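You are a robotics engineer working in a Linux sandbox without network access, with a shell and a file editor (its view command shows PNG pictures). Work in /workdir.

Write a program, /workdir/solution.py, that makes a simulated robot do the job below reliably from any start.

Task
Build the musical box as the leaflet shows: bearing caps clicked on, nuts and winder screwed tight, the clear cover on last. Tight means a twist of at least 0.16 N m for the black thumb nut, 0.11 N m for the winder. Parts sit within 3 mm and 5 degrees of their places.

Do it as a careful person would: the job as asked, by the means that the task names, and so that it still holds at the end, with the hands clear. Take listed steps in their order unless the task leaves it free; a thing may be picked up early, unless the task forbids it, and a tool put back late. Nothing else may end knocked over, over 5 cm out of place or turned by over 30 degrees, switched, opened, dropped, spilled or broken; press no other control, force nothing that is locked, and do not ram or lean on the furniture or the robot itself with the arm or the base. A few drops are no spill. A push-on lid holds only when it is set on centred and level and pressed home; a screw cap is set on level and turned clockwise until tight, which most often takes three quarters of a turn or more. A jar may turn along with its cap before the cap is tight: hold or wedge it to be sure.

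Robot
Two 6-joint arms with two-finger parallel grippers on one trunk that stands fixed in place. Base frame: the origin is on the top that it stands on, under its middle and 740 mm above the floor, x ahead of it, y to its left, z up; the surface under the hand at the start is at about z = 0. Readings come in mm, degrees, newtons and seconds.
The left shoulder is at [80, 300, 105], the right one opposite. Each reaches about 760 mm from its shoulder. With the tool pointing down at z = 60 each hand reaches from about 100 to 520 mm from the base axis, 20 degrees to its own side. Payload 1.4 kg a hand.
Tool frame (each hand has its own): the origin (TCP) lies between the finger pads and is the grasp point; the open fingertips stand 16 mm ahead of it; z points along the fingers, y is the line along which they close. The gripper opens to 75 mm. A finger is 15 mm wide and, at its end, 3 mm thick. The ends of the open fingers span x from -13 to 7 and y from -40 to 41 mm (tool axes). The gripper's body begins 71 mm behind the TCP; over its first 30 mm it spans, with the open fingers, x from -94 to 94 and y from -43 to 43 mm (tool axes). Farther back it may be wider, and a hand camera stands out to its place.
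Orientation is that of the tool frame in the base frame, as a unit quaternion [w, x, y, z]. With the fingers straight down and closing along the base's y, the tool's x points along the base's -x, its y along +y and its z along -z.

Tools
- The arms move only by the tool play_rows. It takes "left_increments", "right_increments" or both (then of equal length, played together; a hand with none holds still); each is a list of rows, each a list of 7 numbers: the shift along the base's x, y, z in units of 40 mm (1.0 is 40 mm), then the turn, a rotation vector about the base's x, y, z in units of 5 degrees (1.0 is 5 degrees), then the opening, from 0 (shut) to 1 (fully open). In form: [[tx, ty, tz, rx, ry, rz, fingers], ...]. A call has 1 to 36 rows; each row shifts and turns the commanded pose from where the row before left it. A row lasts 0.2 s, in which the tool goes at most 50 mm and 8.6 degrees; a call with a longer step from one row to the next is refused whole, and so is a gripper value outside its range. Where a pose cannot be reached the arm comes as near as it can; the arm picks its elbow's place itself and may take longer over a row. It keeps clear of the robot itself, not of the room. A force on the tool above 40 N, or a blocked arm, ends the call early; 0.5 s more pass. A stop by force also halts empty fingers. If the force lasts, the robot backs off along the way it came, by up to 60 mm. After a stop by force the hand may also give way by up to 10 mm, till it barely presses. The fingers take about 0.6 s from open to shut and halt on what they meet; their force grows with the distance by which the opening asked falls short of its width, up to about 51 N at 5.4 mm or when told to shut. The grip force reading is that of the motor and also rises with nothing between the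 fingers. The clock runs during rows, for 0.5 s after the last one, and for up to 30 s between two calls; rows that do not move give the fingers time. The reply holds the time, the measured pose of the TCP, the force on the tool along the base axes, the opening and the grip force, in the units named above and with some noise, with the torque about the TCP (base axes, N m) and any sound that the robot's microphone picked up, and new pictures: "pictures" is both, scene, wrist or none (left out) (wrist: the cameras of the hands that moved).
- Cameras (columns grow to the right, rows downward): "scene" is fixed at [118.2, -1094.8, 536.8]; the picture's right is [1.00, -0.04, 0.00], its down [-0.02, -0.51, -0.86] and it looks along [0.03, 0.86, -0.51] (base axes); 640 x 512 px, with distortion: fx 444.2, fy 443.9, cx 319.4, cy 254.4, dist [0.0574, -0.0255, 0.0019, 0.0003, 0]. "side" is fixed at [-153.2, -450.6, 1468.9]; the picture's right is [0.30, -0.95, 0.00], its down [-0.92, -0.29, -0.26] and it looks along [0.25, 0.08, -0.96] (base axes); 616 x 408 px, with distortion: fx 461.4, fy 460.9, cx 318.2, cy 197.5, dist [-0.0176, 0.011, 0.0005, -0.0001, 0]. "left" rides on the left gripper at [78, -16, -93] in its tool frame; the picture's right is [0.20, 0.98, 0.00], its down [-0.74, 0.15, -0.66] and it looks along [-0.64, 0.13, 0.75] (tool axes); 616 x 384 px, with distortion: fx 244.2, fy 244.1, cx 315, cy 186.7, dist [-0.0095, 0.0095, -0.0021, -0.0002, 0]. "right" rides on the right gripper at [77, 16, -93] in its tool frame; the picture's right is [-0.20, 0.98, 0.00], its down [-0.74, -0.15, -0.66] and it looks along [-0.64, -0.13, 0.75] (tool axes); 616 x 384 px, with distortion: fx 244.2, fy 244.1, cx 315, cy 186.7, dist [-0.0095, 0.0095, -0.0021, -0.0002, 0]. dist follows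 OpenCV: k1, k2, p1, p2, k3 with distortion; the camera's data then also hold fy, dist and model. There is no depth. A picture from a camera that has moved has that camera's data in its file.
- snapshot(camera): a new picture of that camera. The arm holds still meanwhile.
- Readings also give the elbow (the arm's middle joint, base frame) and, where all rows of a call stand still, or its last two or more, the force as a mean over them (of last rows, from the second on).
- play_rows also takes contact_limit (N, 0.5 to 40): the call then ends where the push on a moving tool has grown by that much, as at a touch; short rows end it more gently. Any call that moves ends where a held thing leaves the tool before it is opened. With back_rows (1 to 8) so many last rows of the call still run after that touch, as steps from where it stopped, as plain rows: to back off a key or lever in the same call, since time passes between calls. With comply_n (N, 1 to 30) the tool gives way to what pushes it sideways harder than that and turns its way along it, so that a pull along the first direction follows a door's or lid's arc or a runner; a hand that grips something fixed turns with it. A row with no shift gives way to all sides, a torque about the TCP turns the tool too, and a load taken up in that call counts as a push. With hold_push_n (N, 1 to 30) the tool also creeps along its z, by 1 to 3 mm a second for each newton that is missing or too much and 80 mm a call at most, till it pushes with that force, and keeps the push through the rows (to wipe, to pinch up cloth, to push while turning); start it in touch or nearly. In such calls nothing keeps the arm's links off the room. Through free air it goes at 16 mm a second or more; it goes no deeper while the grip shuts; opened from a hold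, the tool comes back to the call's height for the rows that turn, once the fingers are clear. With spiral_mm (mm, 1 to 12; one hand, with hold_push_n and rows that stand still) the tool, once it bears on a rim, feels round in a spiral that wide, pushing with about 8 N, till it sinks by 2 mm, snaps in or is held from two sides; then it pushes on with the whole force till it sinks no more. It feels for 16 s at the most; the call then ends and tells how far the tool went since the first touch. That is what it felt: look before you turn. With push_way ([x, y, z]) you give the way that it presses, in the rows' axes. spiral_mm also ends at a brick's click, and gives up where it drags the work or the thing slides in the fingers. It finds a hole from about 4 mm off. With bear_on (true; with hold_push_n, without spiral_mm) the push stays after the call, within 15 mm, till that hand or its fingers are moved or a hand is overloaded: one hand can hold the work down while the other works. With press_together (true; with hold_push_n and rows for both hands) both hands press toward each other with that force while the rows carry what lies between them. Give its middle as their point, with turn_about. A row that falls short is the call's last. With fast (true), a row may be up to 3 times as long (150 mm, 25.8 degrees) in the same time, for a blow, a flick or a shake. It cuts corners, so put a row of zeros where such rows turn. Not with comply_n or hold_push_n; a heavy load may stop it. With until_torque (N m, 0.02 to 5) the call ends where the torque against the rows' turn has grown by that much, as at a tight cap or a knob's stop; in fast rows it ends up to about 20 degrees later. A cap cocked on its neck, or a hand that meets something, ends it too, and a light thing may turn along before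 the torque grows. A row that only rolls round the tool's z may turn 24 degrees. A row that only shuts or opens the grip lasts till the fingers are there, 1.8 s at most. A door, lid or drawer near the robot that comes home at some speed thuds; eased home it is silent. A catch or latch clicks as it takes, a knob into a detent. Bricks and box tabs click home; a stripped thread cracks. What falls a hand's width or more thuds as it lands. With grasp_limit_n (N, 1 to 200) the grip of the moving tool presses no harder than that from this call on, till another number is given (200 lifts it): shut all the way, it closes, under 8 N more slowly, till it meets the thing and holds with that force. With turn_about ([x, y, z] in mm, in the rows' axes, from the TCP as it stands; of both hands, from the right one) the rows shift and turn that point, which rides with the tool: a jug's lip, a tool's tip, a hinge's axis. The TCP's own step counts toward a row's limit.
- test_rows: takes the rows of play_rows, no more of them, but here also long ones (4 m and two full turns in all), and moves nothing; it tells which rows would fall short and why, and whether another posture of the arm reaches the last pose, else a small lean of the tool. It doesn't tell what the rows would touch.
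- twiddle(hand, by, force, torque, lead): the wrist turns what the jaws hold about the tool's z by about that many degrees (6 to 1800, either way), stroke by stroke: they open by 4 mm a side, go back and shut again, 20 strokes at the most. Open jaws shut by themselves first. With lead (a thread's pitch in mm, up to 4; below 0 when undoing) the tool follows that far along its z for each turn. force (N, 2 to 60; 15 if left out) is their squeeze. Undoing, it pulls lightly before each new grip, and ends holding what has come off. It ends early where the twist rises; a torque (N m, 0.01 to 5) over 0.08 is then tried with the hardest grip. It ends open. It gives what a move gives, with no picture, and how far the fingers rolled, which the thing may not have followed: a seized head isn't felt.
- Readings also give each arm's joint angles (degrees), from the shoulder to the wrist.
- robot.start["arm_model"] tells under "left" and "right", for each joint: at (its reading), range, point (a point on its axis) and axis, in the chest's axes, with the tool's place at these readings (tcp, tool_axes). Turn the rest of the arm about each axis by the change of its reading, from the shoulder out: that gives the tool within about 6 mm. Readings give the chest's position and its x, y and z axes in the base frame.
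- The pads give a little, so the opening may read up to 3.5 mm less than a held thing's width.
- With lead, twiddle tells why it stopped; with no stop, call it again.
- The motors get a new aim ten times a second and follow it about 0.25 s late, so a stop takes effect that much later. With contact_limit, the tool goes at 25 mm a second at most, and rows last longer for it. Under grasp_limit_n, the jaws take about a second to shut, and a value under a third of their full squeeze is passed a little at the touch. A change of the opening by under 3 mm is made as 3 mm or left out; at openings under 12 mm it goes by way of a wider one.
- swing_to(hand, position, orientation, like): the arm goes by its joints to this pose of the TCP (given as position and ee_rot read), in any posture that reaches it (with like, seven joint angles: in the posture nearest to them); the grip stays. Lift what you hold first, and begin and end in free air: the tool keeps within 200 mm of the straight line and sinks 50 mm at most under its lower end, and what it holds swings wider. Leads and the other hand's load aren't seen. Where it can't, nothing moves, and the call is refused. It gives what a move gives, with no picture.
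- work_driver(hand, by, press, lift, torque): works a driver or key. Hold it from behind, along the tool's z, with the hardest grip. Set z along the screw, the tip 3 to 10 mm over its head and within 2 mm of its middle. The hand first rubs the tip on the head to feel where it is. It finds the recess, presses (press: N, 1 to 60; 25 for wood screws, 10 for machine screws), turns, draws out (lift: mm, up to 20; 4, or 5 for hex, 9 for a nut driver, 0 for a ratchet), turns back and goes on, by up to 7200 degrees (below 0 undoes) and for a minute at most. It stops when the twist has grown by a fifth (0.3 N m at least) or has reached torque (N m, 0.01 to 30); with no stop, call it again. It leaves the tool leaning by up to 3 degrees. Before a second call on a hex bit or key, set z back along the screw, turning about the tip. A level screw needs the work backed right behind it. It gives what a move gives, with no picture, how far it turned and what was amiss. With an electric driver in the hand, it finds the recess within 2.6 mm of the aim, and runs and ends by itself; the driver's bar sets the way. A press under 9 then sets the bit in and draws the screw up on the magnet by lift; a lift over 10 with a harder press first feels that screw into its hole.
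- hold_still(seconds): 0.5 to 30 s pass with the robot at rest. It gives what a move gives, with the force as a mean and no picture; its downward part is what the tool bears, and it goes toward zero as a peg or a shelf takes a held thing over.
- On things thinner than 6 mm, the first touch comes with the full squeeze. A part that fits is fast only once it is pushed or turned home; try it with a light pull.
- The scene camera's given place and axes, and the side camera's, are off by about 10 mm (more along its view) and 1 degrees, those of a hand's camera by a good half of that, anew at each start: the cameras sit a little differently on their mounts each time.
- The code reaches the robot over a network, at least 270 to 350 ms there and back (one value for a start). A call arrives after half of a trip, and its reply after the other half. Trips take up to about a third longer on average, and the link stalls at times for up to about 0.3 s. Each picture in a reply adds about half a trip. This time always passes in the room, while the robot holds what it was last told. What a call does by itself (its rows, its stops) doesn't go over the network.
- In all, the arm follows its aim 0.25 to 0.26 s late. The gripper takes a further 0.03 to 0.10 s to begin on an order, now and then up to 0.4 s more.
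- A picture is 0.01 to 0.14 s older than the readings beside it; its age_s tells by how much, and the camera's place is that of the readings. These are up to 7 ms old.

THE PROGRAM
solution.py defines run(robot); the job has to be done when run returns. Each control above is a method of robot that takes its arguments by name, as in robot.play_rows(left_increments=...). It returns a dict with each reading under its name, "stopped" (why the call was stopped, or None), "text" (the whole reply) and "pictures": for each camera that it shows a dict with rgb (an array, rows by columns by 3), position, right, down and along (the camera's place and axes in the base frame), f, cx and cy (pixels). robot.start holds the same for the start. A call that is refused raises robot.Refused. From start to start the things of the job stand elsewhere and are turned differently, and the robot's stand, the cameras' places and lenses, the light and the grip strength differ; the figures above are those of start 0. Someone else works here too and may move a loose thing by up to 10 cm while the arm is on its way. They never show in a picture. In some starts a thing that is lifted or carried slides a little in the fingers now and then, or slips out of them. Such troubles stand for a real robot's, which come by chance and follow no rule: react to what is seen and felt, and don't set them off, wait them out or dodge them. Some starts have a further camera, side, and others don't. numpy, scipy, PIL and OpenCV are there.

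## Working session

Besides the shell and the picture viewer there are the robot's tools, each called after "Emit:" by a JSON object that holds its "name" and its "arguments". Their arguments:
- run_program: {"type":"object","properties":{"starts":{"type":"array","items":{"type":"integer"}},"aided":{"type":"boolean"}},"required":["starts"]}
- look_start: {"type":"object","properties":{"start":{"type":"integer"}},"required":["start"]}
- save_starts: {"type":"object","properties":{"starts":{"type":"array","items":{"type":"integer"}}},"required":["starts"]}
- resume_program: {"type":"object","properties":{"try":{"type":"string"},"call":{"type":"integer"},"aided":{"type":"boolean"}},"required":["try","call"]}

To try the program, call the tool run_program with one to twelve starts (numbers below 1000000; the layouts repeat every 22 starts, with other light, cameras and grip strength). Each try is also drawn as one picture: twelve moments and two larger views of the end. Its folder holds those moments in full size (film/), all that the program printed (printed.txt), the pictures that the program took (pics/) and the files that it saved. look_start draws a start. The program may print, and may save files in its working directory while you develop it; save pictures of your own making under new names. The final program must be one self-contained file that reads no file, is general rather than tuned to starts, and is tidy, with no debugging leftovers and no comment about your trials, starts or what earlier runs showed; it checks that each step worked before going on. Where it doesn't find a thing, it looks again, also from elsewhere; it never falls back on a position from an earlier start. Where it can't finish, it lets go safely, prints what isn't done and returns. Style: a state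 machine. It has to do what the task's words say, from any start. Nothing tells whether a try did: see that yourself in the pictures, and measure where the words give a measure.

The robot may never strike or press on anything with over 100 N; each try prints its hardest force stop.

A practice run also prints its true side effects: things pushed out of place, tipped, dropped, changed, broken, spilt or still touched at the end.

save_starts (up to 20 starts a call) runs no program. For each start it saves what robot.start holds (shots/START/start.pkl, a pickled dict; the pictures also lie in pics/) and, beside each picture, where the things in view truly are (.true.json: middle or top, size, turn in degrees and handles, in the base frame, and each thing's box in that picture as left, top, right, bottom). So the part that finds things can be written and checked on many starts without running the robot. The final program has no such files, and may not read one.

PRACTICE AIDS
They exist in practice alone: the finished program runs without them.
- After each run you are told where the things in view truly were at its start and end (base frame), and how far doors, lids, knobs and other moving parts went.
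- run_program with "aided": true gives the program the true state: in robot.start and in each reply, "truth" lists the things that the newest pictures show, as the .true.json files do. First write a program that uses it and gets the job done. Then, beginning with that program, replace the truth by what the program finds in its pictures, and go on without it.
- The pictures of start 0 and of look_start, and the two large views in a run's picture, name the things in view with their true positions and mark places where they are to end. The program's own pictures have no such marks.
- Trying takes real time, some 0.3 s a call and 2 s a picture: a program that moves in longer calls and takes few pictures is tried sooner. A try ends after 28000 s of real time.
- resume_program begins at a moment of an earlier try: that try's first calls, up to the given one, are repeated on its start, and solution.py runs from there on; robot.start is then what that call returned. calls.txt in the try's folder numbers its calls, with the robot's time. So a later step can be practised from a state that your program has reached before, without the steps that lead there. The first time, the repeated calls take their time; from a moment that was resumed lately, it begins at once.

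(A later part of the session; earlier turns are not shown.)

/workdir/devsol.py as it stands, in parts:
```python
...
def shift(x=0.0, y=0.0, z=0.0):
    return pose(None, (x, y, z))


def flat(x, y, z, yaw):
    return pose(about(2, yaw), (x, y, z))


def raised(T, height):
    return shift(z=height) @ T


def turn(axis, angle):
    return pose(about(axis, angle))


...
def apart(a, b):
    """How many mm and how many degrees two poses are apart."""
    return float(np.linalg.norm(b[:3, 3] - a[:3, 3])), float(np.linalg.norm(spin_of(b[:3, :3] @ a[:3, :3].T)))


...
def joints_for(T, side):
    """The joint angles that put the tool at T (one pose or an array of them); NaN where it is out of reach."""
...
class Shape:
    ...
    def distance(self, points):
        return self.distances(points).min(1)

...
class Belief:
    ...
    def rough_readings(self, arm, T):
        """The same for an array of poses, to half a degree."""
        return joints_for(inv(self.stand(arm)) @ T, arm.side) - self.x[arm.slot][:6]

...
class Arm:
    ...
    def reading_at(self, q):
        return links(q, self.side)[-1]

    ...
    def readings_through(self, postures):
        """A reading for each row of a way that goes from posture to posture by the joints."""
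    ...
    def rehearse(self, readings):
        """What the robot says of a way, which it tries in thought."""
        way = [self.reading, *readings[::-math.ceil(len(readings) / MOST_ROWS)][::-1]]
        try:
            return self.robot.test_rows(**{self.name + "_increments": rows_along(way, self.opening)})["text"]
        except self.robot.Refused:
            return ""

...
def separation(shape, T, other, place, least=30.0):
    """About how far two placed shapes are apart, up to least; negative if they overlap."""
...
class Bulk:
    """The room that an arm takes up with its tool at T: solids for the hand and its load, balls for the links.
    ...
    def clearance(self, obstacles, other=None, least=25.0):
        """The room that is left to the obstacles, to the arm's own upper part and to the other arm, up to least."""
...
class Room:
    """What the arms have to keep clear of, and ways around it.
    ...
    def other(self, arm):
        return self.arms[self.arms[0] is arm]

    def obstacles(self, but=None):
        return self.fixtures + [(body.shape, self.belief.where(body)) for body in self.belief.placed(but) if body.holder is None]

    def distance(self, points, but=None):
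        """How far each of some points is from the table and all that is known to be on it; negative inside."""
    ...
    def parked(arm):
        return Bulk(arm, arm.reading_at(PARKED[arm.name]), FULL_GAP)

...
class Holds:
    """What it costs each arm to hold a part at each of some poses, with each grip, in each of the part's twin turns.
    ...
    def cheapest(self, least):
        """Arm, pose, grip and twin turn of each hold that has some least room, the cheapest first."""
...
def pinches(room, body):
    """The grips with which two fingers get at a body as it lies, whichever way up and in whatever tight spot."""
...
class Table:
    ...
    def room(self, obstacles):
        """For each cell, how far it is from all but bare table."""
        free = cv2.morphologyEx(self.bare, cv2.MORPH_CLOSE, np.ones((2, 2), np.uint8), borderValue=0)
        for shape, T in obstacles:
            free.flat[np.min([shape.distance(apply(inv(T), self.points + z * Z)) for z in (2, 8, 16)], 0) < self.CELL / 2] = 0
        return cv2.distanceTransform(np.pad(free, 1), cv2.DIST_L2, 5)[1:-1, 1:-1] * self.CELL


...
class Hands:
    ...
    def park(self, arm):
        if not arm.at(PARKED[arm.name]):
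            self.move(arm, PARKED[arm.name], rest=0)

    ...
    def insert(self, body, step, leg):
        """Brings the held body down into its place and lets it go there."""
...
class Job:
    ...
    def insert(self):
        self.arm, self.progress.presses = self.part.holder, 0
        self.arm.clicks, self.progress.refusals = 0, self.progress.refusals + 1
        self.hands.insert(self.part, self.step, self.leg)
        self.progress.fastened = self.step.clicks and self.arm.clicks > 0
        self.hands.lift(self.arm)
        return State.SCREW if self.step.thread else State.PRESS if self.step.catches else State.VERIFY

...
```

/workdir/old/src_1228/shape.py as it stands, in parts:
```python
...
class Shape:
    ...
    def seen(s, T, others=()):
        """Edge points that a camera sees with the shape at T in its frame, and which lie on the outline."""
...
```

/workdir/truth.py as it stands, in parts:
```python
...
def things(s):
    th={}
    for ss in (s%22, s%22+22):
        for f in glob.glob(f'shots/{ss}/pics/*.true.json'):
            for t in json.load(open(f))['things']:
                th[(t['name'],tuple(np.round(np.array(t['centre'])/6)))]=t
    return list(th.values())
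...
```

```bash
cd /workdir && cat > exp7.py <<'E'
import sys,os
cwd=os.getcwd();sys.path.insert(0,'/workdir');os.chdir('/workdir')
from truth import things
s=int(cwd.split('start')[-1].split('_')[0])%22
TH=things(s);os.chdir(cwd)
NAMES={'pinned cylinder':'cylinder','steel comb':'comb','copper clamp bar':'bar','spring barrel':'barrel','governor wheel':'wheel','air brake':'brake','clear cover':'cover','bearing cap':'cap','black thumb nut':'nut','winder':'winder'}
def true_pose(t):
    k=NAMES[t['name']];x,y,z=t['centre'];yaw=t['yaw'];f=t['foot_top_z'][0]
    if k=='cap': return flat(x,y,0,yaw+90)@CAP_LYING
    if k=='winder': return flat(x,y,0,yaw)@WINDER_LYING
    if k=="cylinder": return flat(x,y,z,yaw+180)@turn(1,-1.7 if z<16 else 0)
    if k in('comb','bar','cover'): return flat(x,y,f,yaw+90)
    return flat(x,y,0,yaw)
B=job.belief;room=job.room;Z6=np.zeros((6,6))
for a in job.arms: job.hands.park(a)
name={9:'wheel',15:'cap',16:'winder',1:'nut'}[s]
T=min((true_pose(t) for t in TH if NAMES.get(t['name'])==name),key=lambda T:T[0,3])
body=next(b for b in job.parts if b.name==name);B.put(body,T,Z6);kind=KINDS[name]
def ok(arm,T,spare):
    low,high=(B.rough_readings(arm,raised(T,h)) for h in(-3,HOVER))
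    way=arm.readings_through([np.r_[high[0],TUCKED[1:]],high])
    for d in ((X,-X,Y,-Y) if spare else (X,)):
        for q in(low,high):
            ans=arm.rehearse(way+[shift(*spare*d)@arm.reading_at(q)])
            if 'last pose' in ans: return False,('low' if q is low else 'high')+str(d[:2])+ans.split('(row')[1][3:70]
    return True,''
Room.may_reach=lambda *a:True
t0=time.time()
for tag,twins,grips in(('reg',kind.twins,kind.grips),('pinch',HALF[:1],pinches(room,body))):
    take=Holds(room,room.obstacles(body),twins,grips,[T],HOVER,[g.opening for g in grips]);take.costs+=np.array([g.cost for g in grips])[:,None];seen=[]
    for arm,_,g,sx in take.cheapest(1):
        Tt=take.tools[0,g,sx]
        if any(a is arm and max(np.divide(apart(Tt,o),(20,9)))<1 for a,o in seen): continue
        seen.append((arm,Tt));best=-1;why=''
        for spare in(0,4,8,14):
            r,why=ok(arm,Tt,spare)
            if not r: break
            best=spare
        out=[]
        for h in(-3,HOVER):
            b=Bulk(arm,raised(Tt,h),grips[g].opening);pb=POLE.distance(b.centres)-Bulk.RADII
            out+=[pb.min(),*[separation(x,Tx,*room.trunk[k],60) for k in(0,1) for x,Tx,_ in b.solids[2:]],b.clearance([],None,60),b.clearance([],room.parked(room.other(arm)),60)]
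        log(tag,arm.name[0],g,'cost %.0f'%take.costs[room.arms.index(arm),0,g,sx],'spare',best,'q',np.round(joints_for(Tt,arm.side)).astype(int).tolist(),np.round(out).astype(int).tolist(),why)
        if len(seen)>=45: break
log('took',time.time()-t0)
E
echo '{"script":"exp7.py"}' > dev.json
```

```text
(no output)
```

Emit:
{"name": "run_program", "arguments": {"starts": [53,59,60]}}

```text
start 53: the program ran to its end; ended at 32 s after 93 calls; force stops 0; side effects: none; picture: runs/039_start53/film.png
truly, at the start (base frame, mm): pinned cylinder middle [243.0, -31.0, 16.0], turned 3.0 degrees; steel comb middle [364.0, -110.0, 17.0], turned -87.0 degrees; copper clamp bar middle [425.0, -107.0, 16.0], turned -87.0 degrees; spring barrel middle [248.0, -221.0, 11.0], turned 67.0 degrees; governor wheel middle [7.0, -177.0, 9.0], turned 134.0 degrees; air brake middle [324.0, -272.0, 12.0], turned -44.0 degrees; clear cover middle [448.0, 140.0, 50.0], turned -90.0 degrees; bearing cap middle [472.0, -172.0, 5.0], turned -40.0 degrees; bearing cap middle [147.0, 26.0, 5.0], turned -161.0 degrees; black thumb nut middle [385.0, -270.0, 7.0], turned 46.0 degrees; black thumb nut middle [91.0, -6.0, 7.0], turned 103.0 degrees; winder middle [341.0, -215.0, 6.0], turned 121.0 degrees; key block middle [412.0, 438.0, 29.0], turned -90.0 degrees; key block middle [255.0, 438.0, 29.0], turned -90.0 degrees; comb rest middle [384.0, -109.0, 7.0], turned -87.0 degrees; musical box base middle [275.0, 140.0, 37.0], turned -90.0 degrees
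truly, at the end (base frame, mm): pinned cylinder middle [243.0, -31.0, 16.0], turned 3.0 degrees; steel comb middle [364.0, -110.0, 17.0], turned -87.0 degrees; copper clamp bar middle [425.0, -107.0, 16.0], turned -87.0 degrees; spring barrel middle [248.0, -221.0, 11.0], turned 67.0 degrees; governor wheel middle [7.0, -177.0, 9.0], turned 134.0 degrees; air brake middle [324.0, -272.0, 12.0], turned -44.0 degrees; clear cover middle [448.0, 140.0, 50.0], turned -90.0 degrees; bearing cap middle [472.0, -172.0, 5.0], turned -40.0 degrees; bearing cap middle [147.0, 26.0, 5.0], turned -161.0 degrees; black thumb nut middle [385.0, -270.0, 7.0], turned 46.0 degrees; black thumb nut middle [91.0, -6.0, 7.0], turned 103.0 degrees; winder middle [341.0, -215.0, 6.0], turned 121.0 degrees; key block middle [255.0, 438.0, 29.0], turned -90.0 degrees; black piano key middle [190.0, 585.0, 15.0], turned -180.0 degrees; black piano key middle [232.0, 585.0, 15.0], turned -180.0 degrees; black piano key middle [274.0, 585.0, 15.0], turned -180.0 degrees

start 59: the program ran to its end; ended at 30 s after 87 calls; force stops 0; side effects: none; picture: runs/039_start59/film.png
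truly, at the start (base frame, mm): pinned cylinder middle [31.0, -103.0, 15.0], turned 16.0 degrees; steel comb middle [373.0, -101.0, 17.0], turned -93.0 degrees; copper clamp bar middle [434.0, -105.0, 16.0], turned -93.0 degrees; spring barrel middle [425.0, -241.0, 11.0], turned 5.0 degrees; governor wheel middle [283.0, -257.0, 9.0], turned 151.0 degrees; air brake middle [286.0, -62.0, 12.0], turned 150.0 degrees; clear cover middle [443.0, 127.0, 50.0], turned -89.0 degrees; bearing cap middle [475.0, -168.0, 5.0], turned -179.0 degrees; bearing cap middle [71.0, -171.0, 5.0], turned 177.0 degrees; black thumb nut middle [179.0, -191.0, 7.0], turned 122.0 degrees; black thumb nut middle [398.0, -303.0, 7.0], turned -132.0 degrees; winder middle [310.0, -198.0, 6.0], turned -43.0 degrees; key block middle [412.0, 438.0, 29.0], turned -90.0 degrees; key block middle [255.0, 438.0, 29.0], turned -90.0 degrees; musical box base middle [275.0, 140.0, 37.0], turned -90.0 degrees; comb rest middle [393.0, -102.0, 7.0], turned -93.0 degrees
truly, at the end (base frame, mm): pinned cylinder middle [31.0, -103.0, 15.0], turned 16.0 degrees; steel comb middle [373.0, -101.0, 17.0], turned -93.0 degrees; copper clamp bar middle [434.0, -105.0, 16.0], turned -93.0 degrees; spring barrel middle [425.0, -241.0, 11.0], turned 5.0 degrees; governor wheel middle [283.0, -257.0, 9.0], turned 151.0 degrees; air brake middle [286.0, -62.0, 12.0], turned 150.0 degrees; clear cover middle [443.0, 127.0, 50.0], turned -89.0 degrees; bearing cap middle [475.0, -168.0, 5.0], turned -179.0 degrees; bearing cap middle [71.0, -171.0, 5.0], turned 177.0 degrees; black thumb nut middle [179.0, -191.0, 7.0], turned 122.0 degrees; black thumb nut middle [398.0, -303.0, 7.0], turned -132.0 degrees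; winder middle [310.0, -198.0, 6.0], turned -43.0 degrees; key block middle [255.0, 438.0, 29.0], turned -90.0 degrees; black piano key middle [190.0, 585.0, 15.0], turned -180.0 degrees; black piano key middle [232.0, 585.0, 15.0], turned -180.0 degrees; black piano key middle [274.0, 585.0, 15.0], turned -180.0 degrees

start 60: the program ran to its end; ended at 17 s after 39 calls; force stops 0; side effects: none; picture: runs/039_start60/film.png
truly, at the start (base frame, mm): pinned cylinder middle [118.0, -32.0, 20.0], turned -77.0 degrees; steel comb middle [383.0, -122.0, 17.0], turned -91.0 degrees; copper clamp bar middle [443.0, -124.0, 16.0], turned -91.0 degrees; spring barrel middle [215.0, -160.0, 11.0], turned -122.0 degrees; governor wheel middle [242.0, -41.0, 9.0], turned 117.0 degrees; air brake middle [328.0, -285.0, 12.0], turned -26.0 degrees; clear cover middle [448.0, 140.0, 50.0], turned -90.0 degrees; bearing cap middle [419.0, -262.0, 5.0], turned 175.0 degrees; bearing cap middle [432.0, -13.0, 5.0], turned 4.0 degrees; black thumb nut middle [290.0, -188.0, 7.0], turned -150.0 degrees; black thumb nut middle [200.0, -242.0, 7.0], turned -83.0 degrees; winder middle [50.0, -156.0, 6.0], turned 122.0 degrees; key block middle [412.0, 438.0, 29.0], turned -90.0 degrees; comb rest middle [402.0, -123.0, 7.0], turned -91.0 degrees; key block middle [255.0, 438.0, 29.0], turned -90.0 degrees; musical box base middle [275.0, 140.0, 37.0], turned -90.0 degrees
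truly, at the end (base frame, mm): pinned cylinder middle [118.0, -32.0, 20.0], turned -77.0 degrees; steel comb middle [383.0, -122.0, 17.0], turned -91.0 degrees; copper clamp bar middle [443.0, -124.0, 16.0], turned -91.0 degrees; spring barrel middle [215.0, -160.0, 11.0], turned -122.0 degrees; governor wheel middle [242.0, -41.0, 9.0], turned 117.0 degrees; air brake middle [328.0, -285.0, 12.0], turned -26.0 degrees; clear cover middle [448.0, 140.0, 50.0], turned -90.0 degrees; bearing cap middle [419.0, -262.0, 5.0], turned 175.0 degrees; bearing cap middle [432.0, -13.0, 5.0], turned 4.0 degrees; black thumb nut middle [290.0, -188.0, 7.0], turned -150.0 degrees; black thumb nut middle [200.0, -242.0, 7.0], turned -83.0 degrees; winder middle [50.0, -156.0, 6.0], turned 122.0 degrees; key block middle [255.0, 438.0, 29.0], turned -90.0 degrees; black piano key middle [190.0, 585.0, 15.0], turned -180.0 degrees; black piano key middle [232.0, 585.0, 15.0], turned -180.0 degrees; black piano key middle [274.0, 585.0, 15.0], turned -180.0 degrees
```

```bash
cd /workdir && for s in 53 59 60; do echo == $s; grep "^reg\|^pinch\|took" runs/039_start$s/log.txt | sed 's/the arm would meet//; s/, /,/g' | cut -c1-200; done
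```

```text
== 53
reg r 3 cost 4 spare -1 q [93,-41,155,56,62,-68] [84,60,60,9,9,5,5,84,60,60,23,14,3,3] low[1. 0.]:  the robot's body; short by 11.0 mm and 5.0 deg
reg l 2 cost 4 spare -1 q [98,44,67,57,106,50] [12,50,23,22,60,60,24,17,58,35,46,60,60,13] low[1. 0.]:  the robot's body; short by 36.0 mm and 5.0 deg
reg l 2 cost 5 spare -1 q [97,40,74,46,92,5] [22,60,4,19,60,60,19,29,60,21,46,60,60,7] low[1. 0.]:  the robot's body; short by 24.0 mm and 2.0 deg
reg l 2 cost 5 spare -1 q [98,46,62,64,108,66] [9,49,52,19,60,60,8,14,57,53,44,60,60,2] low[1. 0.]:  the robot's body; short by 25.0 mm and 4.0 deg
reg r 5 cost 5 spare -1 q [93,-8,140,58,83,34] [25,10,60,32,34,23,23,35,19,60,46,59,23,23] low[1. 0.]:  the robot's body; short by 24.0 mm and 6.0 deg
reg l 2 cost 5 spare -1 q [98,42,71,51,102,35] [17,58,5,26,60,60,32,23,60,19,48,60,60,20] low[1. 0.]:  the robot's body; short by 31.0 mm and 2.0 deg
reg r 2 cost 5 spare -1 q [106,-34,150,57,71,-72] [74,60,60,20,28,16,16,79,60,60,32,35,20,20] low[1. 0.]:  the robot's body; short by 31.0 mm and 8.0 deg
reg l 1 cost 6 spare -1 q [96,52,52,66,91,5] [17,60,25,9,60,60,9,21,60,37,40,60,60,3] low[1. 0.]:  the robot's body; short by 37.0 mm and 1.0 deg
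reg l 1 cost 6 spare -1 q [96,52,52,67,93,20] [19,60,19,11,60,60,10,23,60,35,40,60,60,15] low[1. 0.]:  the robot's body; short by 32.0 mm and 2.0 deg
reg l 1 cost 6 spare -1 q [95,52,52,68,96,34] [21,60,18,12,60,60,10,25,60,24,40,60,60,17] low[1. 0.]:  the robot's body; short by 6.0 mm and 1.0 degr
reg r 0 cost 6 spare -1 q [100,-20,145,55,90,41] [40,21,60,24,26,14,14,46,26,60,43,57,15,15] low[1. 0.]:  the robot's body; short by 25.0 mm and 2.0 deg
reg r 3 cost 7 spare -1 q [92,-33,151,60,60,-87] [78,60,60,20,28,16,16,83,60,60,24,30,19,19] low[1. 0.]:  the robot's body; short by 14.0 mm and 8.0 deg
reg r 5 cost 7 spare -1 q [115,-3,135,60,91,-3] [11,7,60,60,40,10,10,6,16,60,60,60,15,15] low[1. 0.]:  the robot's body; short by 30.0 mm and 7.0 deg
reg l 1 cost 7 spare -1 q [95,52,52,70,98,49] [23,57,35,9,60,60,11,26,60,38,40,60,60,9] low[1. 0.]:  the robot's body; short by 33.0 mm and 6.0 deg
reg r 1 cost 7 spare -1 q [118,-29,149,54,83,-46] [69,60,60,19,13,8,8,70,60,60,40,43,10,10] low[1. 0.]:  the robot's body; short by 32.0 mm and 8.0 deg
reg r 1 cost 7 spare -1 q [118,-29,149,56,81,-60] [72,60,60,21,28,16,16,73,60,60,40,46,21,21] low[1. 0.]:  the robot's body; short by 17.0 mm and 4.0 deg
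reg r 2 cost 8 spare -1 q [107,-37,152,54,73,-55] [75,60,60,14,9,6,6,84,60,60,31,25,7,7] low[1. 0.]:  the robot's body; short by 4.0 mm and 1.0 degr
reg r 5 cost 8 spare -1 q [99,-6,138,59,85,24] [4,8,60,44,36,1,1,12,19,60,55,60,10,10] low[1. 0.]:  the robot's body; short by 4.0 mm and 1.0 degr
reg r 0 cost 8 spare -1 q [125,-20,145,55,90,-39] [66,60,60,26,26,18,18,66,60,60,43,57,18,18] low[1. 0.]:  the robot's body; short by 31.0 mm and 7.0 deg
reg l 2 cost 8 spare -1 q [97,40,73,48,97,20] [19,60,2,24,60,60,30,26,60,20,47,60,60,18] low[1. 0.]:  the robot's body; short by 28.0 mm and 1.0 deg
reg r 0 cost 9 spare -1 q [128,-22,146,56,90,-51] [76,60,60,24,28,17,17,78,60,60,41,57,23,23] low[1. 0.]:  the robot's body; short by 17.0 mm and 4.0 deg
reg r 6 cost 9 spare -1 q [88,5,134,63,78,27] [14,3,60,38,43,24,24,22,9,60,57,60,24,24] low[1. 0.]:  the robot's body; short by 23.0 mm and 6.0 deg
reg l 2 cost 10 spare -1 q [96,40,74,46,87,-9] [25,60,1,19,60,60,11,32,60,16,44,60,60,14] low[1. 0.]:  the robot's body; short by 22.0 mm and 2.0 deg
reg l 3 cost 10 spare -1 q [94,32,89,32,77,-24] [33,43,4,27,54,60,35,41,45,15,47,60,60,41] low[1. 0.]:  the robot's body; short by 41.0 mm and 5.0 deg
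reg r 5 cost 10 spare -1 q [121,-3,136,59,93,-13] [32,19,60,60,38,3,3,28,29,60,60,60,9,9] low[1. 0.]:  the robot's body; short by 17.0 mm and 4.0 deg
reg l 1 cost 10 spare -1 q [97,52,52,66,88,-9] [15,60,17,8,60,60,10,19,60,27,40,60,60,9] low[1. 0.]:  the robot's body; short by 39.0 mm and 2.0 deg
reg r 4 cost 10 spare -1 q [77,-39,156,60,50,-86] [93,60,60,3,9,1,1,93,60,60,16,10,-3,-3] low[1. 0.]:  the robot's body; short by 6.0 mm and 3.0 degr
reg r 6 cost 10 spare -1 q [123,11,128,66,95,-10] [15,17,60,60,50,21,21,9,19,60,60,60,22,22] low[1. 0.]:  the robot's body; short by 13.0 mm and 3.0 deg
reg r 5 cost 11 spare -1 q [132,-8,139,58,96,-31] [67,60,60,33,34,19,19,67,60,60,47,59,19,19] low[1. 0.]:  the robot's body; short by 8.0 mm and 2.0 degr
reg r 4 cost 11 spare -1 q [78,-27,152,64,51,-104] [82,60,60,20,16,18,18,83,60,60,20,29,20,20] low[1. 0.]:  the robot's body; short by 8.0 mm and 5.0 degr
reg l 2 cost 12 spare -1 q [98,50,56,72,110,82] [5,60,60,19,60,60,25,10,60,60,43,60,60,28] low[1. 0.]:  the robot's body; short by 19.0 mm and 2.0 deg
reg l 1 cost 12 spare -1 q [95,52,52,74,100,79] [25,60,60,9,54,60,19,28,60,60,40,60,60,24] low[1. 0.]:  the robot's body; short by 28.0 mm and 8.0 deg
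reg r 5 cost 12 spare -1 q [137,-11,142,58,98,-41] [85,60,60,29,34,27,27,85,60,60,45,59,30,30] low[1. 0.]:  the robot's body; short by 4.0 mm and 1.0 degr
reg r 6 cost 12 spare -1 q [130,9,130,65,98,-18] [45,44,60,57,47,8,8,41,45,60,60,60,9,9] low[1. 0.]:  the robot's body; short by 32.0 mm and 8.0 deg
reg r 0 cost 12 spare -1 q [95,-36,153,63,90,111] [76,60,60,4,51,7,7,93,60,60,29,54,7,7] low[1. 0.]:  the robot's body; short by 9.0 mm and 6.0 degr
reg l 2 cost 13 spare -1 q [94,51,54,74,70,-87] [27,60,60,20,28,60,19,32,60,60,32,35,60,34] low[1. 0.]:  the robot's body; short by 17.0 mm and 5.0 deg
reg r 1 cost 13 spare -1 q [108,-30,149,64,99,109] [72,60,60,20,44,24,24,76,60,60,40,58,26,26] low[1. 0.]:  the robot's body; short by 11.0 mm and 3.0 deg
reg r 6 cost 14 spare -1 q [137,6,133,64,101,-25] [70,60,60,42,44,20,20,70,60,60,60,60,24,24] low[1. 0.]:  the robot's body; short by 11.0 mm and 3.0 deg
reg r 0 cost 14 spare -1 q [131,-25,148,57,90,-63] [86,60,60,30,38,28,28,89,60,60,38,57,34,34] low[1. 0.]:  the robot's body; short by 15.0 mm and 4.0 deg
reg l 1 cost 14 spare -1 q [98,52,52,75,80,-83] [8,60,60,21,28,60,30,12,60,60,40,46,60,35] low[1. 0.]:  the robot's body; short by 16.0 mm and 6.0 deg
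reg r 6 cost 15 spare -1 q [143,2,137,62,104,-33] [93,60,60,34,41,28,28,93,60,60,48,58,34,34] low[1. 0.]:  the robot's body; short by 33.0 mm and 8.0 deg
reg l 3 cost 17 spare -1 q [90,51,54,75,60,-91] [46,60,60,20,28,60,5,48,60,60,24,30,60,17] low[1. 0.]:  the robot's body; short by 14.0 mm and 4.0 deg
reg r 5 cost 18 spare -1 q [142,-15,145,58,99,-52] [101,60,60,33,38,29,29,101,60,60,40,54,35,35] low[1. 0.]:  the robot's body; short by 33.0 mm and 8.0 deg
reg r 6 cost 22 spare -1 q [150,-3,142,60,107,-41] [115,60,60,35,39,30,30,115,60,60,42,55,36,36] low[1. 0.]:  the robot's body; short by 17.0 mm and 4.0 deg
pinch r 73 cost 1 spare -1 q [94,-29,150,59,90,80] [71,60,60,30,38,28,28,76,60,60,34,57,33,33] low[1. 0.]:  the robot's body; short by 9.0 mm and 4.0 degr
pinch r 93 cost 1 spare -1 q [95,-25,148,57,90,66] [59,55,60,31,39,35,35,71,57,60,38,57,35,35] low[1. 0.]:  the robot's body; short by 5.0 mm and 2.0 degr
pinch r 53 cost 1 spare -1 q [94,-32,151,61,90,95] [76,60,60,20,40,20,20,82,60,60,29,57,23,23] low[1. 0.]:  the robot's body; short by 10.0 mm and 6.0 deg
pinch r 113 cost 1 spare -1 q [98,-23,146,56,90,54] [48,34,60,25,31,29,29,58,47,60,40,57,29,29] low[1. 0.]:  the robot's body; short by 23.0 mm and 8.0 deg
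pinch r 133 cost 2 spare -1 q [100,-20,145,55,90,41] [40,21,60,24,26,14,14,46,26,60,43,57,15,15] low[1. 0.]:  the robot's body; short by 25.0 mm and 2.0 deg
pinch r 98 cost 3 spare -1 q [81,-14,145,58,78,52] [52,54,60,27,39,37,37,63,54,60,39,54,38,38] low[1. 0.]:  the robot's body; short by 9.0 mm and 3.0 degr
pinch r 78 cost 3 spare -1 q [77,-20,149,58,77,62] [69,60,60,22,38,31,31,76,60,60,33,48,35,35] low[1. 0.]:  the robot's body; short by 11.0 mm and 4.0 deg
pinch r 118 cost 3 spare -1 q [87,-9,141,59,80,42] [37,31,60,31,36,30,30,50,32,60,45,60,34,34] low[1. 0.]:  the robot's body; short by 25.0 mm and 8.0 deg
pinch r 138 cost 3 spare -1 q [92,-5,138,60,82,32] [24,8,60,34,37,24,24,33,19,60,48,60,24,24] low[1. 0.]:  the robot's body; short by 23.0 mm and 6.0 deg
pinch r 58 cost 3 spare -1 q [73,-28,153,59,76,74] [87,60,60,20,33,15,15,91,60,60,22,48,24,24] low[1. 0.]:  the robot's body; short by 12.0 mm and 5.0 deg
pinch r 79 cost 5 spare -1 q [67,-8,147,58,68,49] [82,60,60,9,38,36,36,82,60,60,30,42,36,36] low[1. 0.]:  the robot's body; short by 23.0 mm and 8.0 deg
pinch r 99 cost 5 spare -1 q [73,-1,142,60,71,41] [55,54,60,20,40,38,38,57,54,60,35,52,41,41] low[1. 0.]:  the robot's body; short by 17.0 mm and 5.0 deg
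pinch r 119 cost 5 spare -1 q [80,4,137,62,74,33] [32,29,60,30,42,32,32,43,31,60,46,58,36,36] low[1. 0.]:  the robot's body; short by 7.0 mm and 2.0 degr
pinch r 28 cost 5 spare -1 q [93,-41,154,56,62,-68] [84,60,60,9,9,5,5,84,60,60,24,15,5,5] low[1. 0.]:  the robot's body; short by 11.0 mm and 5.0 deg
pinch l 73 cost 5 spare -1 q [91,48,61,71,90,105] [44,60,60,30,38,60,14,48,60,60,34,57,60,29] low[1. 0.]:  the robot's body; short by 23.0 mm and 8.0 deg
pinch l 170 cost 5 spare -1 q [96,46,63,57,95,20] [19,60,12,18,60,60,22,24,60,27,45,60,60,17] low[1. 0.]:  the robot's body; short by 27.0 mm and 1.0 deg
pinch l 157 cost 5 spare -1 q [96,45,64,56,91,5] [19,60,17,16,60,60,14,24,60,28,44,60,60,5] low[1. 0.]:  the robot's body; short by 27.0 mm and 1.0 deg
pinch l 144 cost 5 spare -1 q [96,45,64,56,88,-9] [19,60,9,14,60,60,10,24,60,20,43,60,60,12] low[1. 0.]:  the robot's body; short by 27.0 mm and 2.0 deg
pinch l 185 cost 5 spare -1 q [96,46,62,60,99,35] [18,60,12,21,60,60,22,23,60,20,45,60,60,19] low[1. 0.]:  the robot's body; short by 27.0 mm and 2.0 deg
pinch l 124 cost 5 spare -1 q [96,46,63,58,84,-24] [20,60,17,16,54,60,27,25,60,30,42,60,60,35] low[1. 0.]:  the robot's body; short by 29.0 mm and 4.0 deg
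pinch l 104 cost 6 spare -1 q [96,47,61,61,80,-39] [19,52,36,24,46,60,29,24,60,49,41,60,60,41] low[1. 0.]:  the robot's body; short by 29.0 mm and 5.0 deg
pinch r 65 cost 6 spare -1 q [92,-26,148,65,61,-103] [71,60,60,30,30,30,30,84,60,60,33,43,33,33] low[1. 0.]:  the robot's body; short by 10.0 mm and 6.0 deg
pinch l 9 cost 6 spare -1 q [97,47,60,63,102,50] [17,53,27,16,60,60,20,22,60,35,44,60,60,11] low[1. 0.]:  the robot's body; short by 29.0 mm and 4.0 deg
pinch l 78 cost 6 spare -1 q [86,45,70,63,75,100] [58,60,60,22,38,60,17,74,60,60,33,48,60,30] low[1. 0.]:  the robot's body; short by 6.0 mm and 2.0 degr
pinch l 105 cost 6 spare -1 q [92,35,84,39,70,-40] [41,41,36,28,49,60,41,48,50,36,43,60,60,52] low[1. 0.]:  the robot's body; short by 12.0 mm and 2.0 deg
pinch l 84 cost 6 spare -1 q [96,48,59,65,78,-54] [19,57,60,31,40,60,32,24,60,60,41,52,60,44] low[1. 0.]:  the robot's body; short by 41.0 mm and 8.0 deg
pinch l 85 cost 6 spare -1 q [91,39,76,49,64,-56] [48,54,60,32,36,60,36,55,57,60,40,53,60,47] low[1. 0.]:  the robot's body; short by 36.0 mm and 8.0 deg
pinch r 59 cost 6 spare -1 q [60,-16,153,57,66,58] [104,60,60,6,30,15,15,104,60,60,21,41,25,25] low[1. 0.]:  the robot's body; short by 4.0 mm and 1.0 degr
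pinch r 45 cost 7 spare -1 q [92,-33,151,60,60,-87] [78,60,60,20,28,20,20,84,60,60,24,31,23,23] low[1. 0.]:  the robot's body; short by 14.0 mm and 8.0 deg
pinch l 79 cost 7 spare -1 q [82,45,75,57,62,96] [64,60,60,9,38,60,27,73,60,60,30,42,60,41] low[1. 0.]:  the robot's body; short by 22.0 mm and 7.0 deg
pinch l 65 cost 7 spare -1 q [91,44,67,61,61,-73] [47,60,60,30,30,60,21,52,60,60,33,43,60,31] low[1. 0.]:  the robot's body; short by 19.0 mm and 5.0 deg
pinch l 106 cost 7 spare -1 q [88,28,100,19,59,-38] [30,32,36,31,42,60,53,55,42,36,47,57,60,55] low[1. 0.]:  the robot's body; short by 32.0 mm and 6.0 deg
pinch r 44 cost 8 spare -1 q [112,-32,149,57,76,-66] [72,60,60,21,28,24,24,74,60,60,37,40,24,24] low[1. 0.]:  the robot's body; short by 31.0 mm and 8.0 deg
pinch r 27 cost 8 spare -1 q [113,-33,150,54,78,-50] [71,60,60,18,10,7,7,75,60,60,37,34,7,7] low[1. 0.]:  the robot's body; short by 31.0 mm and 8.0 deg
pinch r 64 cost 8 spare -1 q [112,-30,149,60,75,-81] [71,60,60,30,38,32,32,73,60,60,39,47,33,33] low[1. 0.]:  the robot's body; short by 16.0 mm and 4.0 deg
pinch l 86 cost 8 spare -1 q [87,34,89,34,51,-56] [39,54,60,25,29,60,44,71,54,60,41,42,60,52] low[1. 0.]:  the robot's body; short by 23.0 mm and 6.0 deg
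pinch r 84 cost 8 spare -1 q [112,-29,148,63,75,-97] [70,57,60,31,40,33,33,72,60,60,41,52,36,36] low[1. 0.]:  the robot's body; short by 14.0 mm and 4.0 deg
pinch l 64 cost 8 spare -1 q [96,49,56,69,76,-69] [18,60,60,30,38,60,31,23,60,60,39,47,60,46] low[1. 0.]:  the robot's body; short by 28.0 mm and 8.0 deg
pinch r 134 cost 8 spare -1 q [114,-33,150,54,102,54] [66,32,60,18,15,12,12,76,47,60,37,36,12,12] low[1. 0.]:  the robot's body; short by 14.0 mm and 4.0 deg
pinch r 114 cost 8 spare -1 q [114,-32,149,57,104,70] [68,46,60,23,31,27,27,75,53,60,37,43,27,27] low[1. 0.]:  the robot's body; short by 12.0 mm and 3.0 deg
pinch r 26 cost 8 spare -1 q [125,-20,145,55,90,-39] [66,60,60,26,26,18,18,66,60,60,43,57,18,18] low[1. 0.]:  the robot's body; short by 31.0 mm and 7.0 deg
pinch r 94 cost 8 spare -1 q [114,-30,148,60,105,85] [71,57,60,31,39,32,32,74,60,60,39,49,35,35] low[1. 0.]:  the robot's body; short by 10.0 mm and 3.0 deg
pinch l 66 cost 9 spare -1 q [86,42,74,55,47,-77] [58,60,60,27,18,60,21,75,60,60,33,35,60,33] low[1. 0.]:  the robot's body; short by 25.0 mm and 8.0 deg
pinch r 74 cost 9 spare -1 q [114,-28,148,63,105,101] [72,60,60,30,40,33,33,74,60,60,41,55,35,35] low[1. 0.]:  the robot's body; short by 9.0 mm and 2.0 degr
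pinch l 125 cost 9 spare -1 q [94,32,88,32,77,-24] [33,44,5,27,55,60,35,41,45,15,48,60,60,41] low[1. 0.]:  the robot's body; short by 43.0 mm and 5.0 deg
took 33.33932018280029
== 59
reg r 4 cost 5 spare -1 q [66,-27,150,57,90,69] [102,60,60,27,35,28,28,107,60,60,33,53,31,31] low[1. 0.]:  the robot's body; short by 13.0 mm and 5.0 deg
reg r 8 cost 6 spare -1 q [51,-16,147,57,78,53] [127,60,60,28,35,29,29,127,60,60,33,46,33,33] low[1. 0.]:  the robot's body; short by 12.0 mm and 4.0 deg
reg r 5 cost 6 spare -1 q [86,-31,150,60,105,89] [79,60,60,27,35,26,26,89,60,60,34,46,30,30] low[1. 0.]:  the robot's body; short by 14.0 mm and 8.0 deg
reg r 11 cost 7 spare -1 q [84,-30,150,61,75,-93] [78,60,60,27,36,27,27,81,60,60,35,46,31,31] low[1. 0.]:  the robot's body; short by 14.0 mm and 8.0 deg
reg r 10 cost 8 spare -1 q [104,-28,150,58,90,-73] [65,60,60,27,35,26,26,70,60,60,32,53,31,31] low[1. 0.]:  the robot's body; short by 13.0 mm and 3.0 deg
reg r 9 cost 8 spare -1 q [42,-2,144,59,70,42] [142,60,60,30,35,29,29,142,60,60,35,45,35,35] low[1. 0.]:  the robot's body; short by 12.0 mm and 4.0 deg
reg l 10 cost 11 spare -1 q [94,49,60,71,90,-89] [28,60,60,27,35,60,17,33,60,60,32,53,60,35] low[1. 0.]:  the robot's body; short by 13.0 mm and 4.0 deg
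reg r 14 cost 12 spare -1 q [120,-17,149,57,103,-56] [50,60,60,25,35,29,29,64,60,60,31,44,32,32] low[1. 0.]:  the robot's body; short by 21.0 mm and 5.0 deg
reg l 5 cost 12 spare -1 q [89,49,59,72,105,86] [56,60,60,27,35,60,11,60,60,60,34,46,60,20] low[1. 0.]:  the robot's body; short by 20.0 mm and 6.0 deg
reg r 6 cost 12 spare -1 q [103,-25,148,65,117,108] [65,60,60,27,36,29,29,70,60,60,31,44,31,31] low[1. 0.]:  the robot's body; short by 4.0 mm and 1.0 degr
reg l 4 cost 13 spare -1 q [83,51,56,73,90,80] [79,60,60,27,35,60,14,82,60,60,33,53,60,20] low[1. 0.]:  the robot's body; short by 4.0 mm and 1.0 degr
reg l 17 cost 13 spare 8 q [88,35,83,42,88,-5] [59,54,3,22,60,60,37,70,60,15,48,60,60,27] low[-0. -1.]:  the robot's body; short by 4.0 mm and 0.0 degr
reg l 6 cost 14 spare -1 q [94,49,59,72,118,91] [29,60,60,27,36,60,17,34,60,60,31,44,60,35] low[1. 0.]:  the robot's body; short by 19.0 mm and 6.0 deg
reg r 26 cost 14 spare -1 q [86,3,132,60,90,-1] [24,2,60,56,43,22,22,27,14,60,60,60,25,25] low[1. 0.]:  the robot's body; short by 7.0 mm and 0.0 degr
reg r 15 cost 15 spare -1 q [129,-4,146,58,110,-44] [59,60,60,20,35,28,28,66,60,60,33,43,34,34] low[1. 0.]:  the robot's body; short by 17.0 mm and 4.0 deg
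reg l 11 cost 17 spare -1 q [88,50,57,75,75,-95] [58,60,60,27,36,60,10,61,60,60,35,46,60,19] low[1. 0.]:  the robot's body; short by 7.0 mm and 2.0 degr
pinch r 44 cost 3 spare -1 q [65,-23,148,55,90,68] [102,59,59,39,47,38,38,103,60,60,39,53,43,43] low[1. 0.]:  the robot's body; short by 6.0 mm and 2.0 degr
pinch r 47 cost 4 spare -1 q [51,-12,145,56,78,53] [123,60,60,36,46,44,44,123,60,60,41,53,44,44] low[1. 0.]:  the robot's body; short by 22.0 mm and 8.0 deg
pinch l 31 cost 4 spare 4 q [88,40,74,51,89,-5] [62,60,9,16,60,60,26,68,60,22,43,60,60,26] low[-0. -1.]:  the robot's body; short by 4.0 mm and 0.0 degr
pinch r 45 cost 4 spare -1 q [83,-27,148,58,105,86] [80,54,59,39,47,34,34,82,60,60,39,49,42,42] low[1. 0.]:  the robot's body; short by 13.0 mm and 7.0 deg
pinch l 44 cost 5 spare -1 q [82,48,61,71,90,79] [82,59,59,39,47,60,27,90,60,60,39,53,60,33] low[1. 0.]:  the robot's body; short by 20.0 mm and 5.0 deg
pinch r 51 cost 5 spare -1 q [81,-26,148,60,75,-96] [72,55,60,39,47,35,35,81,60,60,40,53,42,42] low[1. 0.]:  the robot's body; short by 13.0 mm and 8.0 deg
pinch l 45 cost 6 spare -1 q [88,45,64,69,105,85] [62,54,59,39,47,60,21,67,60,60,39,49,60,30] low[1. 0.]:  the robot's body; short by 14.0 mm and 4.0 deg
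pinch r 48 cost 6 spare -1 q [43,1,141,58,70,43] [140,60,60,33,47,45,45,140,60,60,44,53,47,47] low[1. 0.]:  the robot's body; short by 22.0 mm and 7.0 deg
pinch l 46 cost 7 spare -1 q [94,46,65,69,120,91] [31,51,59,35,37,60,23,37,55,59,40,48,60,43] low[1. 0.]:  the robot's body; short by 16.0 mm and 5.0 deg
pinch r 37 cost 8 spare -1 q [61,-29,151,58,90,64] [113,60,60,16,24,20,20,121,60,60,32,53,20,20] low[1. 0.]:  the robot's body; short by 12.0 mm and 4.0 deg
pinch l 51 cost 8 spare -1 q [87,46,62,73,75,-96] [64,55,60,39,47,60,20,69,60,60,40,53,60,29] low[1. 0.]:  the robot's body; short by 20.0 mm and 6.0 deg
pinch r 40 cost 9 spare -1 q [46,-16,148,58,79,48] [141,60,60,17,25,22,22,141,60,60,30,45,23,23] low[1. 0.]:  the robot's body; short by 10.0 mm and 3.0 deg
pinch r 27 cost 9 spare -1 q [86,3,132,60,90,-1] [24,2,60,56,43,22,22,27,14,60,60,60,25,25] low[1. 0.]:  the robot's body; short by 7.0 mm and 0.0 degr
pinch r 38 cost 9 spare -1 q [82,-34,151,61,105,85] [80,60,60,16,24,19,19,102,60,60,33,42,19,19] low[1. 0.]:  the robot's body; short by 13.0 mm and 6.0 deg
pinch r 46 cost 10 spare -1 q [101,-22,147,63,119,107] [56,51,59,35,37,35,35,61,55,59,40,48,42,42] low[1. 0.]:  the robot's body; short by 14.0 mm and 4.0 deg
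pinch r 0 cost 10 spare -1 q [104,-28,150,58,90,-73] [65,60,60,27,35,26,26,69,60,60,32,53,31,31] low[1. 0.]:  the robot's body; short by 13.0 mm and 3.0 deg
pinch r 19 cost 10 spare -1 q [85,-2,137,60,90,-2] [30,20,60,47,37,1,1,43,25,60,60,60,6,6] low[1. 0.]:  the robot's body; short by 34.0 mm and 0.0 deg
pinch r 34 cost 11 spare -1 q [80,-33,151,64,75,-97] [81,60,60,16,27,19,19,93,60,60,34,46,20,20] low[1. 0.]:  the robot's body; short by 14.0 mm and 8.0 deg
pinch r 41 cost 11 spare -1 q [38,-2,144,60,72,38] [155,60,60,20,27,23,23,155,60,60,31,43,25,25] low[1. 0.]:  the robot's body; short by 7.0 mm and 2.0 degr
pinch l 47 cost 12 spare -1 q [77,53,55,76,76,73] [102,60,60,36,46,60,49,107,60,60,41,53,60,53] low[1. 0.]:  the robot's body; short by 21.0 mm and 5.0 deg
pinch l 0 cost 14 spare -1 q [94,49,60,71,90,-89] [27,60,60,27,35,60,17,32,60,60,32,53,60,36] low[1. 0.]:  the robot's body; short by 15.0 mm and 5.0 deg
pinch r 4 cost 15 spare -1 q [120,-17,149,57,103,-56] [50,60,60,25,35,29,29,64,60,60,31,44,33,33] low[1. 0.]:  the robot's body; short by 21.0 mm and 5.0 deg
pinch l 21 cost 15 spare -1 q [88,32,91,28,88,-4] [45,59,5,30,60,60,21,67,60,13,49,60,60,21] low[1. 0.]:  the robot's body; short by 23.0 mm and 0.0 deg
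pinch r 39 cost 18 spare -1 q [104,-28,150,67,119,110] [63,60,60,16,26,20,20,81,60,60,25,35,20,20] low[1. 0.]:  the robot's body; short by 9.0 mm and 2.0 degr
pinch l 20 cost 18 spare -1 q [89,46,63,56,89,-4] [57,60,22,12,60,60,2,62,60,34,40,60,60,1] low[1. 0.]:  the robot's body; short by 4.0 mm and 0.0 degr
pinch r 5 cost 18 spare -1 q [129,-4,146,58,110,-44] [60,60,60,20,35,28,28,66,60,60,33,43,34,34] low[1. 0.]:  the robot's body; short by 17.0 mm and 4.0 deg
pinch l 39 cost 27 spare -1 q [94,53,53,75,120,91] [29,60,60,16,26,60,8,32,60,60,25,35,60,24] low[1. 0.]:  the robot's body; short by 19.0 mm and 6.0 deg
took 25.8406343460083
== 60
pinch r 28 cost 2 spare -1 q [82,-20,145,55,90,50] [56,54,60,29,33,31,31,69,57,60,41,55,31,31] low[1. 0.]:  the robot's body; short by 20.0 mm and 7.0 deg
pinch l 20 cost 2 spare -1 q [92,42,69,60,78,-55] [43,55,60,27,50,60,28,49,59,60,38,57,60,41] low[1. 0.]:  the robot's body; short by 16.0 mm and 3.0 deg
pinch r 29 cost 3 spare -1 q [97,-30,150,54,104,65] [61,55,60,25,33,30,30,74,60,60,32,37,30,30] low[1. 0.]:  the robot's body; short by 4.0 mm and 2.0 degr
pinch l 21 cost 4 spare -1 q [87,35,84,46,64,-58] [58,54,60,30,44,60,47,72,54,60,44,60,60,57] low[1. 0.]:  the robot's body; short by 15.0 mm and 4.0 deg
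pinch r 51 cost 5 spare -1 q [70,-3,138,57,81,37] [62,54,60,37,40,34,34,62,55,60,54,59,37,37] low[1. 0.]:  the robot's body; short by 6.0 mm and 2.0 degr
pinch l 22 cost 6 spare -1 q [82,31,95,33,51,-59] [51,54,60,29,43,60,56,68,54,60,51,53,60,60] low[1. 0.]:  the robot's body; short by 14.0 mm and 4.0 deg
pinch r 42 cost 6 spare -1 q [70,-33,153,50,79,43] [91,60,60,16,16,8,8,91,60,60,27,37,16,16] low[1. 0.]:  the robot's body; short by 29.0 mm and 8.0 deg
pinch r 14 cost 6 spare -1 q [92,-6,136,62,98,56] [26,32,53,42,46,47,47,36,41,57,55,60,45,45] low[1. 0.]:  the robot's body; short by 12.0 mm and 5.0 deg
pinch r 19 cost 6 spare -1 q [115,-30,151,59,90,-97] [72,59,60,25,46,21,21,79,60,60,28,50,29,29] low[1. 0.]:  the robot's body; short by 32.0 mm and 8.0 deg
pinch r 34 cost 7 spare -1 q [67,7,134,63,74,32] [65,54,60,31,47,35,35,65,55,60,45,60,38,38] low[1. 0.]:  the robot's body; short by 20.0 mm and 6.0 deg
pinch r 46 cost 7 spare -1 q [61,-15,147,53,70,30] [93,60,60,24,21,16,16,93,60,60,31,42,18,18] low[1. 0.]:  the robot's body; short by 25.0 mm and 6.0 deg
pinch l 8 cost 7 spare -1 q [96,31,90,39,88,-50] [24,33,40,44,57,60,60,32,44,51,51,60,60,60] low[1. 0.]:  the robot's body; short by 17.0 mm and 4.0 deg
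pinch r 18 cost 8 spare -1 q [82,4,131,65,89,47] [25,35,48,47,58,52,52,38,38,56,60,60,48,48] low[1. 0.]:  the robot's body; short by 12.0 mm and 5.0 deg
pinch l 54 cost 9 spare -1 q [95,51,55,73,90,-53] [22,56,60,26,51,60,16,26,60,60,28,51,60,34] low[1. 0.]:  the robot's body; short by 13.0 mm and 3.0 deg
pinch l 9 cost 9 spare -1 q [90,24,103,24,74,-53] [27,32,38,50,60,60,60,37,38,45,60,60,60,60] low[1. 0.]:  the robot's body; short by 22.0 mm and 5.0 deg
pinch r 30 cost 10 spare -1 q [117,-31,152,57,120,84] [72,57,60,25,33,20,20,79,60,60,26,33,28,28] low[1. 0.]:  the robot's body; short by 32.0 mm and 8.0 deg
pinch r 15 cost 10 spare -1 q [104,-13,140,61,109,68] [19,33,57,37,42,46,46,24,44,60,47,49,41,41] low[1. 0.]:  the robot's body; short by 30.0 mm and 7.0 deg
pinch l 10 cost 10 spare -1 q [85,21,113,10,60,-54] [21,32,46,46,60,60,60,39,38,46,60,60,60,60] low[1. 0.]:  the robot's body; short by 8.0 mm and 3.0 degr
pinch l 38 cost 10 spare -1 q [80,46,69,62,44,-65] [81,60,60,20,31,60,29,89,60,60,36,49,60,38] low[1. 0.]:  the robot's body; short by 20.0 mm and 5.0 deg
pinch l 52 cost 11 spare -1 q [76,33,97,41,63,110] [60,54,60,34,49,60,53,70,55,60,48,60,60,57] low[1. 0.]:  the robot's body; short by 5.0 mm and 2.0 degr
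pinch l 7 cost 12 spare -1 q [100,42,72,56,100,-45] [4,39,38,39,54,60,52,10,51,50,40,60,60,60] low[1. 0.]:  the robot's body; short by 20.0 mm and 6.0 deg
pinch r 7 cost 12 spare -1 q [118,-13,142,65,92,-98] [49,39,38,39,54,45,45,48,51,50,40,60,43,43] low[1. 0.]:  the robot's body; short by 12.0 mm and 3.0 deg
pinch r 23 cost 12 spare -1 q [135,-26,153,56,105,-77] [92,60,60,24,39,14,14,99,60,60,26,44,29,29] low[1. 0.]:  the robot's body; short by 4.0 mm and 1.0 degr
pinch r 43 cost 14 spare -1 q [88,-49,157,52,96,61] [95,60,60,10,17,-2,-2,96,60,60,22,28,14,14] low[1. 0.]:  the robot's body; short by 9.0 mm and 4.0 degr
pinch r 16 cost 15 spare -1 q [119,-15,143,62,122,82] [46,37,60,33,37,45,45,50,46,60,37,39,37,37] low[1. 0.]:  the robot's body; short by 32.0 mm and 8.0 deg
pinch l 37 cost 16 spare -1 q [84,52,54,75,57,-64] [73,60,60,13,36,60,7,75,60,60,32,49,60,14] low[1. 0.]:  the robot's body; short by 21.0 mm and 5.0 deg
pinch l 46 cost 17 spare -1 q [80,50,61,78,71,108] [89,60,60,24,21,60,24,93,60,60,31,42,60,32] low[1. 0.]:  the robot's body; short by 22.0 mm and 8.0 deg
pinch r 11 cost 17 spare -1 q [133,-12,146,62,103,-83] [76,44,42,34,49,42,42,83,55,53,35,60,40,40] low[1. 0.]:  the robot's body; short by 4.0 mm and 1.0 degr
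pinch r 50 cost 17 spare -1 q [129,-26,153,59,134,99] [79,59,60,21,22,13,13,79,60,60,25,33,23,23] low[1. 0.]:  the robot's body; short by 14.0 mm and 3.0 deg
pinch r 24 cost 20 spare -1 q [148,-15,154,54,115,-61] [114,60,60,15,34,15,15,114,60,60,25,39,29,29] low[1. 0.]:  the robot's body; short by 15.0 mm and 4.0 deg
pinch r 17 cost 21 spare -1 q [133,-10,145,66,132,99] [66,43,60,29,34,42,42,69,52,60,29,34,37,37] low[1. 0.]:  the robot's body; short by 16.0 mm and 4.0 deg
pinch r 12 cost 21 spare -1 q [145,-5,147,60,112,-71] [102,48,44,22,45,37,37,102,60,59,31,54,38,38] low[1. 0.]:  the robot's body; short by 17.0 mm and 4.0 deg
pinch r 0 cost 22 spare -1 q [121,2,134,72,95,-99] [28,24,19,44,60,59,59,27,33,26,53,60,50,50] low[1. 0.]:  the robot's body; short by 13.0 mm and 3.0 deg
pinch r 6 cost 24 spare -1 q [122,1,135,68,124,81] [35,16,60,37,41,53,53,34,27,60,52,46,42,42] low[1. 0.]:  the robot's body; short by 5.0 mm and 1.0 degr
pinch r 3 cost 25 spare -1 q [134,2,138,69,104,-88] [72,34,15,37,57,55,55,72,44,23,41,60,45,45] low[1. 0.]:  the robot's body; short by 8.0 mm and 2.0 degr
took 14.093139410018921
```

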